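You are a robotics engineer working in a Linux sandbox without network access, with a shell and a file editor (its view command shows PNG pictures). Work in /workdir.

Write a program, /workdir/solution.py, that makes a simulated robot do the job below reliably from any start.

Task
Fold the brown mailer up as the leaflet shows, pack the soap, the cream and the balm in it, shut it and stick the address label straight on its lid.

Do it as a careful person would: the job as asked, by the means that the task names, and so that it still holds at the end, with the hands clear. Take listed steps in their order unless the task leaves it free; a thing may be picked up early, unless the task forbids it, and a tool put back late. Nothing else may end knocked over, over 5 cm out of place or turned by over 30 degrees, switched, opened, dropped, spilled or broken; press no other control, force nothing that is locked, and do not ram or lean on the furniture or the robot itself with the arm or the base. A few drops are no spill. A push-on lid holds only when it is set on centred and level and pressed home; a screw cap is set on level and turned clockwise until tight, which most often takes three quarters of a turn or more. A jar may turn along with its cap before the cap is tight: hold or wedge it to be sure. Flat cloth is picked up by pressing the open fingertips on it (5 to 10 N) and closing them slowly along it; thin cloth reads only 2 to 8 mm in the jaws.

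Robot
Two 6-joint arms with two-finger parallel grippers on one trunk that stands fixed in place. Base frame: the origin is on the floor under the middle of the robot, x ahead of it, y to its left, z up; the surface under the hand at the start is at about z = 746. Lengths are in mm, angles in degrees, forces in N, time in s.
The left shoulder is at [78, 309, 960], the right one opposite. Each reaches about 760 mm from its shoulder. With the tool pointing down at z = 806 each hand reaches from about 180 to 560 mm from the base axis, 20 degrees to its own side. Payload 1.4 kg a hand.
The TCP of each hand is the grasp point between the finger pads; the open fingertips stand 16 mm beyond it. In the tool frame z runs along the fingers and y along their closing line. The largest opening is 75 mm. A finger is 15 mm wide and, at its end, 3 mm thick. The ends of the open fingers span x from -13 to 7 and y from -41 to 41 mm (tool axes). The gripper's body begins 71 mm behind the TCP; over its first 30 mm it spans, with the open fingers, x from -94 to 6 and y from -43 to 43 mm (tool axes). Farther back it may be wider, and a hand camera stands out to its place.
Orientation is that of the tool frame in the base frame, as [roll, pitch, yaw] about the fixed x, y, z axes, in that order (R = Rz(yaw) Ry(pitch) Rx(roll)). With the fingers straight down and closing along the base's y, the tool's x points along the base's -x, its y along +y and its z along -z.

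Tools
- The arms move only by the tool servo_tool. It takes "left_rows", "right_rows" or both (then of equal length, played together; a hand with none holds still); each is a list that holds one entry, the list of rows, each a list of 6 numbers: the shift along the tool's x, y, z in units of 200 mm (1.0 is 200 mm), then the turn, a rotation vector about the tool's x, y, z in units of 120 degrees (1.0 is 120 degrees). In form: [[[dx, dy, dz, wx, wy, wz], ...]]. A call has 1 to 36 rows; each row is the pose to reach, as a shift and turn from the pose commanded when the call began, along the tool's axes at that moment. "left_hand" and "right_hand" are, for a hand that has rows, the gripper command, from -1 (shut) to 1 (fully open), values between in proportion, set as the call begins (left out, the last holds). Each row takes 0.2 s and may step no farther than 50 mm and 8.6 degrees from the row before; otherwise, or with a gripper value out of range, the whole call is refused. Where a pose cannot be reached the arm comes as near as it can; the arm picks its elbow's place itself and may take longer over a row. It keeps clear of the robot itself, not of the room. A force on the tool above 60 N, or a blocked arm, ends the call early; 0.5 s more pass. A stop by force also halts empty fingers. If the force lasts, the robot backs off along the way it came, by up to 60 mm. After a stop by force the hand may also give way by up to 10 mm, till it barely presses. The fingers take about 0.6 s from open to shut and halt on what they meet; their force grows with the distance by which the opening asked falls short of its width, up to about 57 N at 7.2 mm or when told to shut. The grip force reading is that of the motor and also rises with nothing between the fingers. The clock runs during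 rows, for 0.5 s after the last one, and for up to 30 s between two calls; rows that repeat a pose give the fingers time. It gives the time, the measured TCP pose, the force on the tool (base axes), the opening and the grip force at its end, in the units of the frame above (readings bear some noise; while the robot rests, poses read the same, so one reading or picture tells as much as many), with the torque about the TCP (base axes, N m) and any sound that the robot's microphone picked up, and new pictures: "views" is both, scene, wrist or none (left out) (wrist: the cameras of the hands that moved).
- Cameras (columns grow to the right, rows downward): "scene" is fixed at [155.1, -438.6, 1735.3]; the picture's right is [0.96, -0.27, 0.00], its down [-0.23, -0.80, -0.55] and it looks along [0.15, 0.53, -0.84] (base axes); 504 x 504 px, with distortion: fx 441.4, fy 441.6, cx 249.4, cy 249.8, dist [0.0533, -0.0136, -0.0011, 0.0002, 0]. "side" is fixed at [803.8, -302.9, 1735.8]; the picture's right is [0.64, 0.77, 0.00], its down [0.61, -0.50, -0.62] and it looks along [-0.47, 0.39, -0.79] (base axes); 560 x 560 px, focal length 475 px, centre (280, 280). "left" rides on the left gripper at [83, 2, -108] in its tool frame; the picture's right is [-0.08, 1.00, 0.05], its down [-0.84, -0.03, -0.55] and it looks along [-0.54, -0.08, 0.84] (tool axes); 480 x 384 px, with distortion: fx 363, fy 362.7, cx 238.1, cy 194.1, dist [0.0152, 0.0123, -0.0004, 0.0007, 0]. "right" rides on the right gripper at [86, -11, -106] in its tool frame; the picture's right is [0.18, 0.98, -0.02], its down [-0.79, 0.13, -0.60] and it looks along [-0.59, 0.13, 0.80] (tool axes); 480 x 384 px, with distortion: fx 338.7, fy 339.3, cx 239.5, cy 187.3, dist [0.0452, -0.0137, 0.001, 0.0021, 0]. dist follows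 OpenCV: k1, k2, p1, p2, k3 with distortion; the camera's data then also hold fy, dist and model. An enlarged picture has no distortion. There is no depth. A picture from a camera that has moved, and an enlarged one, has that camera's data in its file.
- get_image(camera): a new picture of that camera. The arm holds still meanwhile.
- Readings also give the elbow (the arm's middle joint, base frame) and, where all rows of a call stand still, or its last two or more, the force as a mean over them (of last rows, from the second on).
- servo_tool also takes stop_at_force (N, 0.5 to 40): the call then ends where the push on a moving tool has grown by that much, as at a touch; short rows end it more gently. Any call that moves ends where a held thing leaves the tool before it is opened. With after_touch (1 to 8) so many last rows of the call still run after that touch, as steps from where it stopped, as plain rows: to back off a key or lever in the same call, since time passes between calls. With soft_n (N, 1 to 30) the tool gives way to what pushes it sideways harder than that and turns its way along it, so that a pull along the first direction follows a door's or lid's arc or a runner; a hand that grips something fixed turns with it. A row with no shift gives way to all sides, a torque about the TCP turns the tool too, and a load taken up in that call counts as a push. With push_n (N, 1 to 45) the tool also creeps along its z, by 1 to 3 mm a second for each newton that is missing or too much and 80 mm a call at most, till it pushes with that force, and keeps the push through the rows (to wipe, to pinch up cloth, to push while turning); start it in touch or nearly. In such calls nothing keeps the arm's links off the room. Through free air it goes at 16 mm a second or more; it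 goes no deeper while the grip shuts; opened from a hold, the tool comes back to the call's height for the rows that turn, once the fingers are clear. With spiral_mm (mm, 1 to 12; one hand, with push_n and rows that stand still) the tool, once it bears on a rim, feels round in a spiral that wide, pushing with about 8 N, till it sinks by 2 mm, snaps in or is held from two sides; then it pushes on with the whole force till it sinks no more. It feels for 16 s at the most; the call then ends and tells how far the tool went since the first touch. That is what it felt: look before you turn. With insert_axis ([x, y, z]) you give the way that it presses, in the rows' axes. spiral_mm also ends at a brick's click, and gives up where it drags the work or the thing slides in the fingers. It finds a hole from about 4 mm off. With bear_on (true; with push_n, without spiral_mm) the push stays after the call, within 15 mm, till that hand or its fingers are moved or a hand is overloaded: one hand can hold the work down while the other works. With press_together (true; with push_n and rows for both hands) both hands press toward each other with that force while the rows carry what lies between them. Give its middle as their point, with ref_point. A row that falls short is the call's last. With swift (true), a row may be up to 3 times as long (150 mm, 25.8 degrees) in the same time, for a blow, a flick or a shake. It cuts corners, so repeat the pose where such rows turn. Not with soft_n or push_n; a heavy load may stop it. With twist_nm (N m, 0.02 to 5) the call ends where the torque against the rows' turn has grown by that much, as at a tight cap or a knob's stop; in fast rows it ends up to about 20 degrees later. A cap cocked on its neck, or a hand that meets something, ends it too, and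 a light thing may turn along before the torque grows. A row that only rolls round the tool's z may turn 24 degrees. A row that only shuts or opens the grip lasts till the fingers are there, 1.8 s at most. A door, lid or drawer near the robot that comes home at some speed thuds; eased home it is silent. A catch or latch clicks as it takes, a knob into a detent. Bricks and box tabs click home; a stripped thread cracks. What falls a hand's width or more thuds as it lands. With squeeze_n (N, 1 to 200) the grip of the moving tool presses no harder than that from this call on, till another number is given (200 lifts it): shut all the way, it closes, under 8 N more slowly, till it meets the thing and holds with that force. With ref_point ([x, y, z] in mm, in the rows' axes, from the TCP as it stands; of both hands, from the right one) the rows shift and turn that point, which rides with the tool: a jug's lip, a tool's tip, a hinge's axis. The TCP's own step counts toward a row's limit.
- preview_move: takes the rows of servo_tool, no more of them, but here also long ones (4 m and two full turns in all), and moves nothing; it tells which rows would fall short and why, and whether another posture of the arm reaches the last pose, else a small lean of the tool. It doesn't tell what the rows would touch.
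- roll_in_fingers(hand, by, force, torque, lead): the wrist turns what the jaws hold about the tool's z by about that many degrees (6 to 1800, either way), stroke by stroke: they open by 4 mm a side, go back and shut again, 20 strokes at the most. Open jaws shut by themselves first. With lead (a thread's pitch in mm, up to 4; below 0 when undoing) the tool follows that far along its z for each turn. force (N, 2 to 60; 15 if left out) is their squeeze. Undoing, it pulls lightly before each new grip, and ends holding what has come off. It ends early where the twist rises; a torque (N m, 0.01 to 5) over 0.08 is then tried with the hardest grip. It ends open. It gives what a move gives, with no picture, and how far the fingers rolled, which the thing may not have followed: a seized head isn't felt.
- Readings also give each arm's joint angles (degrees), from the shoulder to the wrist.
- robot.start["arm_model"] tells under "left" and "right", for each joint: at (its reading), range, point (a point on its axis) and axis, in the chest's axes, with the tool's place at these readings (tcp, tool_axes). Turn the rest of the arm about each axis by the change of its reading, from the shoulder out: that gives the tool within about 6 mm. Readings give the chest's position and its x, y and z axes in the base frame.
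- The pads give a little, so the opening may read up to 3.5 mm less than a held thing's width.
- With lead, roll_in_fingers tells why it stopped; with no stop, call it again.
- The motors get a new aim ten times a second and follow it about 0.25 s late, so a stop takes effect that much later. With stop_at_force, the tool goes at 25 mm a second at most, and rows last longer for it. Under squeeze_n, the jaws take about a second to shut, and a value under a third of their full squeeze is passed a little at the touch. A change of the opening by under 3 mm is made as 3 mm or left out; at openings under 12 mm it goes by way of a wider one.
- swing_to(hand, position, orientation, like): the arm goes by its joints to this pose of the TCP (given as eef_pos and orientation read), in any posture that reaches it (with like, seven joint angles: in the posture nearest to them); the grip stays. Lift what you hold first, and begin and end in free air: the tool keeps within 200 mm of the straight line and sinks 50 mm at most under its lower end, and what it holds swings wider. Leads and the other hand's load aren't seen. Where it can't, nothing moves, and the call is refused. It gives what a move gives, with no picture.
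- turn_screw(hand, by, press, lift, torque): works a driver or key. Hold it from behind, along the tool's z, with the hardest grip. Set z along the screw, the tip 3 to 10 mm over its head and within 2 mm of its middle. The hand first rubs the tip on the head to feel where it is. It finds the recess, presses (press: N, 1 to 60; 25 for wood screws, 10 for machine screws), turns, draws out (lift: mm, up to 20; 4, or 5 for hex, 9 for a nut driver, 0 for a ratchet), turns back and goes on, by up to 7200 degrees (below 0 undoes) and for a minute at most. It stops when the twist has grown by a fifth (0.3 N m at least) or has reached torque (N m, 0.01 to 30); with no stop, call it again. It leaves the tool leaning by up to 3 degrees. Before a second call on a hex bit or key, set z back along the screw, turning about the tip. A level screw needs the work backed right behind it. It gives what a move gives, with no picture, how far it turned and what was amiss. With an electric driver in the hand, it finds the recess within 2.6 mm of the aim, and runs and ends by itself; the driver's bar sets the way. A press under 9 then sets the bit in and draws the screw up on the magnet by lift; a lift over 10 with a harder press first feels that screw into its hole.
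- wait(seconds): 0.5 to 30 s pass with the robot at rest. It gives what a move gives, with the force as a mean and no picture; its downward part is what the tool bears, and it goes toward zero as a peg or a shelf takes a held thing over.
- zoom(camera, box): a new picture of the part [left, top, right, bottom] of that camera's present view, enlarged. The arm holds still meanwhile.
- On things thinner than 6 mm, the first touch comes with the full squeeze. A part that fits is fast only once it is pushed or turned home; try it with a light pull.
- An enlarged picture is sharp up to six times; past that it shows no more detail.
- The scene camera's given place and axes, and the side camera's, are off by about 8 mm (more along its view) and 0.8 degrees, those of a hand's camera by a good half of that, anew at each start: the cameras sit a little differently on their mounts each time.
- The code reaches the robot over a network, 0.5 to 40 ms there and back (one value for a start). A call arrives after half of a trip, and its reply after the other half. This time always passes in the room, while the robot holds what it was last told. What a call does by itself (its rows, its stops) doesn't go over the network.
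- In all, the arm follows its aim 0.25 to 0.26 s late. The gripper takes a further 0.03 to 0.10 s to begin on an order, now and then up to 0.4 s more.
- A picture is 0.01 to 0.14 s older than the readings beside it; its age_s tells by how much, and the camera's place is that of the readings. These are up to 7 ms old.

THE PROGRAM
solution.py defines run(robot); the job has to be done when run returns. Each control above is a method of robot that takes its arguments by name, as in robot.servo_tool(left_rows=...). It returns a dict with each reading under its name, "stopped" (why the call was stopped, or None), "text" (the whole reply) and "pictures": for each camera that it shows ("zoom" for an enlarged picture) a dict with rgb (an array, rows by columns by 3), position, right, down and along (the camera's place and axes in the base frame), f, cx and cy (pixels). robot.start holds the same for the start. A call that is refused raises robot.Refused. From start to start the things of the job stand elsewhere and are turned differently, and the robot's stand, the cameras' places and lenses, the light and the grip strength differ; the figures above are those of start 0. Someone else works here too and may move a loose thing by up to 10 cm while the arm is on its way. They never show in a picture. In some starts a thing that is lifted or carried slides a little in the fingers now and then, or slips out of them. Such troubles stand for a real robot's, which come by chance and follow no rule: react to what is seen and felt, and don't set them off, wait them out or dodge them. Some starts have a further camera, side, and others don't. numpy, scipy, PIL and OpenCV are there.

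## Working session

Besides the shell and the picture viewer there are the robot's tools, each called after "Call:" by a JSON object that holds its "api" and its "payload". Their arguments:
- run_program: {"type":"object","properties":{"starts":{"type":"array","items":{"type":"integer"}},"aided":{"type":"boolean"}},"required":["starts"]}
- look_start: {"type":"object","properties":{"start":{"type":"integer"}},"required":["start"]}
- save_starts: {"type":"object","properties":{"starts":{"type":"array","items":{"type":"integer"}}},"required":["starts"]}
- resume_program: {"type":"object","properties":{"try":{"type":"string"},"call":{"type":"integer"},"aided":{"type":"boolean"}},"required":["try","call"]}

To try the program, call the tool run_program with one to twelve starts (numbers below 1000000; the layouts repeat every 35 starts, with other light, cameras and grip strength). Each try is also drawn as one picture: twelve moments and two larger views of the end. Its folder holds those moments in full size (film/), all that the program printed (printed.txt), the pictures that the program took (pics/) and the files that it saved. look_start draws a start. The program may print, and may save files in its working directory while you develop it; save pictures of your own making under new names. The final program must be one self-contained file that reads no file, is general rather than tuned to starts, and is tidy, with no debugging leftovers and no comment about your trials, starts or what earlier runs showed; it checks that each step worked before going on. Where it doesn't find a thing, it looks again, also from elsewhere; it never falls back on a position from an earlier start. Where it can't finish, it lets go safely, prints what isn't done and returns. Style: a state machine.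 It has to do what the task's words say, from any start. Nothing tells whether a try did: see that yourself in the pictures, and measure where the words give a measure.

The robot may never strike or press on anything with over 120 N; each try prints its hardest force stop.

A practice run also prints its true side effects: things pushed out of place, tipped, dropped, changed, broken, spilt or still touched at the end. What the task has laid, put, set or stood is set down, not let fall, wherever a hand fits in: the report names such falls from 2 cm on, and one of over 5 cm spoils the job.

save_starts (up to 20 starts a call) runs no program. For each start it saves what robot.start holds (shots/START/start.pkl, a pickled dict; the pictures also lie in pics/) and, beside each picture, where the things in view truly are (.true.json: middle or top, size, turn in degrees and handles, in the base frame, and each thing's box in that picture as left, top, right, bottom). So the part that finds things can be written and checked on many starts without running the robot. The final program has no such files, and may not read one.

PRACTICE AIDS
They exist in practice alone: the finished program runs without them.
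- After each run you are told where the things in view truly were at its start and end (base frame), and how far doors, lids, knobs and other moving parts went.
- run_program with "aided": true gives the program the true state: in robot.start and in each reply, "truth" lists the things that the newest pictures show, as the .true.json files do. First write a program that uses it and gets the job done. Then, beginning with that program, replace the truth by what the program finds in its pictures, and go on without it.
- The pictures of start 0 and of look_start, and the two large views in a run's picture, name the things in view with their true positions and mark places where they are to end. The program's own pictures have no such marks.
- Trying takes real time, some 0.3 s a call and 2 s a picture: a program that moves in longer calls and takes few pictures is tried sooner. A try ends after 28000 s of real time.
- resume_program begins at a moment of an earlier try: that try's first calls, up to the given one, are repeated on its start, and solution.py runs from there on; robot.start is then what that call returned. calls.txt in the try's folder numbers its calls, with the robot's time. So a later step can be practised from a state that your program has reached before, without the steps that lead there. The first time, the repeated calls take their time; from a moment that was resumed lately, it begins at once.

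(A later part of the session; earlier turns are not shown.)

```bash
cd /workdir && cp -r src /workdir/src_064 && python3 - <<'E'
import re
def sub(f,a,b,n=1):
    s=open('src/'+f).read(); assert a in s,(f,a); open('src/'+f,'w').write(s.replace(a,b) if n==0 else s.replace(a,b,n))
sub('b_card.py','"front": Panel("bottom",','"front": Panel(None,')
sub('b_card.py',"The bottom's own angle tips it about its front crease.","Bottom and front wall both swing up from the table, about one crease.")
sub('e_survey.py','        self.obstacles = {}\n','        self.obstacles = {}\n        self.holds = {}\n')
sub('f_moves.py','''        raised = math.sin(math.radians(self.angles.get("bottom", 0))) * max(u + DEPTH, 0)
        self.go(hand, shifted(pose, (20 + raised) * EZ), opening, [pose], 40)
''','''        raised = math.tan(math.radians(self.angles.get("bottom" if u > -DEPTH else "front", 0))) * abs(u + DEPTH)
        self.release(hand)
        self.go(hand, shifted(pose, (20 + raised) * EZ), opening, [pose], 40)
        self.holds[hand] = "flap" if abs(v) > WIDTH else "face"
''')
sub('f_moves.py','''    def shove(self''','''    def release(self, hand):
        """End this hand's hold on the mailer, if it has one."""
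        hold = self.holds.pop(hand, None)
        if hold in ("face", "flap"):
            self.lift_off(hand, 14)
        elif hold:
            self.rig.press(hand, np.zeros(3), 1)
            self.rig.grip(hand, 30, 2)
            self.rig.line(hand, [shifted(self.arms[hand].goal, (HEIGHT + 16 - self.arms[hand].tip[2]) * EZ)])

    def shove(self''')
sub('h_walls.py','''        self.pry(hand)
''','''        self.hold("right", -2, -45, 24)
        self.pry(hand)
''')
sub('h_walls.py','''        self.lift_off("right", 12)
        self.hold("right", -88, -45, 18, [{}, {"bottom": swing, "front": swing}])''','''        self.hold("right", -88, -45, 18, [{}, {"bottom": swing}])''')
sub('h_walls.py','''        st(self, "released", hand)  # TRACE
''','''        st(self, "released", hand)  # TRACE
        self.angles["bottom"] = 22
''')
sub('h_walls.py','''        self.lift_off("right", 12)
        self.hold("right", -15, 25, 26, [{"bottom": 0, "back": a} for a in (90, 100)])
''','''        self.hold("right", -15, 25, 26, [{"bottom": 0, "front": 27, "back": a} for a in (90, 100)])
        self.angles.update(bottom=0, front=27, back=50)
''')
sub('h_walls.py','''        self.lift_off("right", 12)
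        st(self, "let go"''','''        self.release("right")
        st(self, "let go"''')
sub('h_walls.py','''    def set_back(self):
        self.hold("right", 0, -188, 36, [{"back": a} for a in range(70, 145, 8)], 72)
''','''    def hold_flap(self):
        if self.holds.get("right") != "flap":
            self.hold("right", 0, -188, 36, [{"back": a} for a in range(70, 145, 8)], 72)

    def set_back(self):
''')
sub('i_sides.py','''        s, opening = SIGN[hand], 44
        upright''','''        if self.holds.get(hand) == "front":
            return
        self.release(hand)
        s, opening = SIGN[hand], 44
        upright''')
sub('i_sides.py','''        st(self, "took", hand)  # TRACE
''','''        st(self, "took", hand)  # TRACE
        self.holds[hand] = "front"
''')
s=open('src/i_sides.py').read()
a=s.index('    def lean_front'); b=s.index('    def heel'); s=s[:a]+s[b:]
s=s.replace('''        pose = self.place @ hinge(vec(0, SIGN[hand] * WIDTH, 0), -SIGN[hand] * EX, angle) @ self.grasp''','''        foot = EAR_END if self.angles[hand + " back ear"] < 45 else WIDTH
        pose = self.place @ hinge(SIGN[hand] * foot * EY, -SIGN[hand] * EX, math.degrees(rise / (foot + INNER_END))) @ self.grasp''')
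s=s.replace('def heel(self, hand, angle):','def heel(self, hand, rise):').replace('-12 * EZ * (angle == 0)], 40)\n        if angle == 0:','-12 * EZ * (rise == 0)], 40)\n        if rise == 0:').replace('self.heel(other(hand), 12)','self.heel(other(hand), 69)')
s=s.replace('''        st(self, "flap eased", hand)  # TRACE
''','''        st(self, "flap eased", hand)  # TRACE
        self.angles.update({hand + " outer": 36, hand + " top": 33, hand + " inner": 3})
''')
s=s.replace('''        steps = [(outer, roll, steep, 10), ((outer + 85) / 2, roll + 8, steep), (86, 55, 22), (92, 80, 20), (92, 108, 15)]
''','''        steps = [(outer, roll, steep, 10), ((outer + 85) / 2, roll + 8, steep)]
        steps += [k for k in ((86, 55, 22), (92, 80, 20)) if k[1] > roll + 8] + [(92, 108, 15)]
''')
a=s.index('        for opening, height, tilt in ((52')
s=s[:a]+'''        self.rig.heard, self.holds[hand] = "", "side"
        for opening, height, tilt in ((52, 38, 6), (36, 30, 2), (20, 24, 0)):
            self.shove(hand, [astride(lean, opening, height, tilt)] * 2, [-1.5 * EZ] * 2, 50, opening)
            st(self, "pinch", hand)  # TRACE
        self.angles.update({f"{hand} {part}": 90.0 for part in ("outer", "top", "inner", "front ear", "back ear")})
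        palm = 66 - 79 * math.cos(math.radians(lean)) + 6.5 * math.sin(math.radians(lean))
        for force in (14, 20, 26, 26):
            self.rig.play({hand: [astride(lean, 9, palm + 4, 0)] * 5}, {hand: 0}, squeeze_n=200)
            st(self, "shut", hand); note(self.rig.heard)  # TRACE
            if self.rig.heard.count("click") > 1:
                break
            if self.arms[hand].opening < 12:
                # The tabs stand on the bottom: with a slack grip the palm presses them into their slots.
                self.rig.grip(hand, 0, squeeze_n=9)
                self.shove(hand, [astride(lean, 9, palm, 0)] * 4, [-force * EZ] * 4, 30)
                st(self, "press", hand); note(self.rig.heard)  # TRACE
            if self.rig.heard.count("click") < 2:
                self.rig.grip(hand, 24, squeeze_n=200)
                st(self, "open", hand)  # TRACE
        else:
            self.rig.grip(hand, 0, squeeze_n=200)
        if "click" not in self.rig.heard:
            self.angles.update({f"{hand} outer": 70, f"{hand} top": 70, f"{hand} inner": 55})
            raise Failure(f"the tabs of the {hand} wall did not click home")
        self.follow(other(hand))
        self.grasp = inv(self.place) @ self.arms[hand].pose
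'''
k=open('src/k_lid.py').read(); a=k.index('    def take_side'); b=k.index('    def on_wing'); ts=k[a:b]
open('src/k_lid.py','w').write(k[:a]+k[b:])
ts=ts.replace('        s = SIGN[hand]\n','        if self.holds.get(hand) == "side":\n            return\n        s = SIGN[hand]\n').replace('# TRACE\n','# TRACE\n        self.holds[hand] = "side"\n')
s=s.replace('    def follow(self',ts+'    def follow(self')
open('src/i_sides.py','w').write(s)
sub('k_lid.py','        self.rig.grip(mate, 20, 2)\n','        del self.holds[mate]\n        self.rig.grip(mate, 20, 2)\n')
sub('k_lid.py','        self.rig.line(mate, [clear])\n','        self.angles.update({"lid": 90, "tuck": 90, "left wing": 90, "right wing": 90})\n        self.rig.line(mate, [clear])\n')
sub('z_dev.py',"    job.obstacles.pop('stand', None)\n","    job.__dict__.setdefault('holds', {})\n")
E
cat > tools/scan.py <<'E'
"""kinematic feasibility of each stage over box places: worst strain per step"""
import sys,pickle,os,glob,re,numpy as np
from multiprocessing import Pool
os.environ['OMP_NUM_THREADS']='1'
src='\n'.join(l for f in sorted(glob.glob('/workdir/src/[a-z]_*.py')) for l in open(f).read().split('\n') if not l.endswith('# DEV'))
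g={'__name__':'sol','CHECKPOINT':''}; exec(compile(src,'all.py','exec'),g); open('/tmp/all.py','w').write(src)
m=open('/workdir/tools/mock.py').read(); from scipy.spatial.transform import Rotation
exec(m[m.index('def width'):m.index('os.makedirs')])
globals().update({k:v for k,v in g.items() if k not in('__name__',)})
def fresh(n=31,cls='Labeller'):
    DEV['notes'].clear(); DEV['log'].clear(); job=revive(g[cls],R(n)); job.park(*HANDS); return job
EARS=lambda s,a:{f'{s} {w} ear':a for w in('front','back')}
SIDE=lambda s:{f'{s} {p}':90 for p in('outer','top','inner','front ear','back ear')}
TRAY={'front':90,'back':90,**SIDE('left'),**SIDE('right')}
ST={'A':({},"tip_up();raise_back();hold_flap();set_back();set_front();fold_ear('left','back');fold_ear('left','front')"),
'L':({'front':88,'back':76,**EARS('left',95),**EARS('right',-14)},"take_front('right',[{'back':88}]);square_back('left');raise_flap('left');roll_flap('left')"),
'B':({'front':90,'back':90,**SIDE('left'),**EARS('right',-14)},"take_side('left');fold_ear('right','back');fold_ear('right','front');raise_flap('right');roll_flap('right')"),
'D':(TRAY,"take_side('right');turn_wing('left');pinch_wing('left');take_side('left');release('right');turn_wing('right');pinch_wing('right');break_tuck('right');shut_lid('right')")}
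def worst(notes):
    w=0
    for l in notes:
        k=l.split()[2:3]
        if k in(['choose'],['plan']): w=max([w]+[float(v) for v in re.findall(r'\[([^\[\]]*)\]\s*$',l)[0].split()])
        if k in(['hold'],): w=max(w,float(l.split()[-1]))
    return w
def one(a):
    st_,xyz=a; job=fresh(); job.place=placed(*xyz); job.angles=dict(ST[st_][0]); out=[]
    for c in ST[st_][1].split(';'):
        DEV['notes'].clear()
        try: eval('job.'+c); out.append('%d'%min(9,int(worst(DEV['notes'])*10)) if worst(DEV['notes'])<1 else '#')
        except Failure as e: out.append('X' if 'room' in str(e) else 'W' if 'way' in str(e) else 'R'); break
    return ''.join(out).ljust(ST[st_][1].count(';')+1)
if __name__=='__main__':
    xs,ys,yaws=[eval(a) for a in sys.argv[2:5]]
    with Pool(2) as P:
      for s_ in sys.argv[1]:
        for yaw in yaws:
            r=P.map(one,[(s_,(x,y,yaw)) for x in xs for y in ys],1); print(s_,'yaw',yaw,'y',ys)
            for i,x in enumerate(xs): print(' ',x,' '.join(r[i*len(ys):(i+1)*len(ys)]),flush=True)
E
cd tools; export OMP_NUM_THREADS=1 OPENBLAS_NUM_THREADS=1; time timeout 560 python3 scan.py ALBD "(330,360,390,420,450,480)" "(-150,-75,0,75,150)" "(0,)"
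```

```text
A yaw 0 y (-150, -75, 0, 75, 150)
  330 X       #708X   9R      R       6X     
  360 6706647 #708444 X       X       6X     
  390 1707045 1709044 1X      1X      3X     
  420 1709044 2709044 2X      0X      1X     
  450 0R      2709044 0X      0X      0X     
  480 0X      0X      1X      0X      R      
L yaw 0 y (-150, -75, 0, 75, 150)
  330 135X 035X 035X 045X 055X
  360 143R 033R 033R 053R 053R
  390 133R 033R 053R 053R 093R
  420 143R 053R 053R 083R 0#3R
  450 053R 053R 073R 073R 0#R 
  480 083R 173R 073R 0#3R 0X  
B yaw 0 y (-150, -75, 0, 75, 150)
  330 X     X     X     X     X    
  360 4540R 4440R 5440R 6440R 6470R
  390 1540R 1440R 1440R 1440R 1450R
  420 1540R 1540R 1440R 1440R 1440R
  450 154R  1540R 1540R 1440R 1440R
  480 164W  1540R 1540R 1440R 1440R
D yaw 0 y (-150, -75, 0, 75, 150)
  330 X         X         X         X         X        
  360 627#06X   607#03824 437#00704 418#02704 46X      
  390 137305X   137404714 137503704 137403704 15X      
  420 117305#R  137304704 137303704 137303705 14#30370X
  450 14730R    117301705 137304705 14730370X 1R       
  480 13730R    1373027R  1373047W  14730470X 1R       
real	2m20.472s
user	4m5.508s
sys	0m7.036s
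```

```bash
cd /workdir/tools; cat > one.py <<'E'
from scan import *
import traceback
for a in sys.argv[1:]:
    s_,xyz=a[0],eval(a[1:]); job=fresh(); job.place=placed(*xyz); job.angles=dict(ST[s_][0]); print('==',a)
    try:
        for c in ST[s_][1].split(';'): note('#',c); eval('job.'+c)
    except Failure as e: note(e,[f.name+':'+f.line[:70] for f in traceback.extract_tb(e.__traceback__)[2:-1]] if 0 else [f.name+':'+src.split('\n')[f.lineno-1].strip()[:60] for f in traceback.extract_tb(e.__traceback__)[2:4]])
    print('\n'.join(' '.join(l.split()[2:])[:260] for l in DEV['notes'] if ' at [' not in l and len(l.split())>3))
E
python3 one.py A390,-40,0 A390,75,0 L390,0,0
```

```text
== A390,-40,0
# tip_up()
choose left (40, 10) [0. 0. 0. 0.3]
hold right -90/22/162 0.00
hold right -98/44/-108 0.00
# raise_back()
plan left ['90/88/-162', '81/77/-162', '81/77/-162', '74/66/-162', '74/66/-162'] [0.8 0.7 0.6 0.4 0.4]
search left 2 [[12. 12. 12. 12. 12. 12. ] [-7.2 12. 12. -1.5 12. 12. ]]
hold right -115/44/-54 0.00
# hold_flap()
hold right -40/20/140 0.00
# set_back()
plan left ['81/77/-162', '74/66/-162', '69/55/-162', '65/44/-162', '64/33/-162', '60/22/-162', '60/11/-162'] [0.9 0.6 0.4 0.3 0.2 0.2 0.2]
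# set_front()
choose left (-1, 20, 0) [0. 0. 0.]
search left 4 [[12. 12. 12. 12. 12. 12.] [12. 12. 12. 12. 12. 12.]]
# fold_ear('left','back')
plan left ['83/55/162', '83/55/162', '83/55/162', '83/55/162', '99/66/180', '112/66/-162', '124/66/-144', '124/66/-144', '124/66/-144'] [0. 0.4 0.3 0.2 0.2 0.2 0.3 0.3 0.4]
# fold_ear('left','front')
plan left ['127/33/-108', '131/44/-108', '131/44/-108', '131/44/-108', '115/44/-126', '98/44/-144', '98/44/-144', '98/44/-144', '98/44/-144'] [0. 0.4 0.3 0.2 0.2 0.2 0.3 0.4 0.4]
== A390,75,0
# tip_up()
choose left (40, 0) [0. 0. 0. 0.1]
hold right -90/22/162 0.00
hold right -98/44/-108 0.00
# raise_back()
no room at 1 1.59 1.59
the left hand has no room for its move ['raise_back:poses = self.plan("left", stops, mate=False)', 'plan:raise Failure(f"the {hand} hand has no room for its move")']
== L390,0,0
# take_front('right',[{'back':88}])
choose right (1, -40, 56) [0.]
# square_back('left')
plan left ['83/55/180', '83/55/180'] [0.4 0.5]
# raise_flap('left')
choose left (30,) [0. 0. 0.3]
# roll_flap('left')
choose left (48,) [0. 0.1 0.1]
the tabs of the left wall did not click home ['roll_flap:raise Failure(f"the tabs of the {hand} wall did not click ho']
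```

```bash
cd /workdir && ls && wc -l src/*.py && ls tools exp
```

```text
exp
pics
runs
shots
solution.py
src
src_064
start0
tools
view
   156 src/a_kin.py
   312 src/b_card.py
   327 src/c_rig.py
   140 src/d_plan.py
   159 src/e_survey.py
   217 src/f_moves.py
   179 src/h_walls.py
   169 src/i_sides.py
    55 src/j_pack.py
   151 src/k_lid.py
   100 src/m_label.py
   131 src/z_dev.py
  2096 total
exp:
calib.py
e1.py
e10.py
e11.py
e12.py
e13.py
e14.py
e15.py
e16.py
e17.py
e18.py
e19.py
e2.py
e20.py
e21.py
e3.py
e3b.py
e4.py
e5.py
e5b.py
e6.py
e7.py
e8.py
e9.py
k_lid_pinch_tuck.txt

tools:
bm
build.py
ctx.py
dev.py
film.py
last
layouts.py
mock.py
n
nn
one.py
rect0.py
scan.py
ser.py
sheet.py
show.py
t1.py
t10.py
t11.py
t12.py
t13.py
t2.py
t3.py
t4.py
t5.py
t6.py
t7.py
t8.py
t9.py
```

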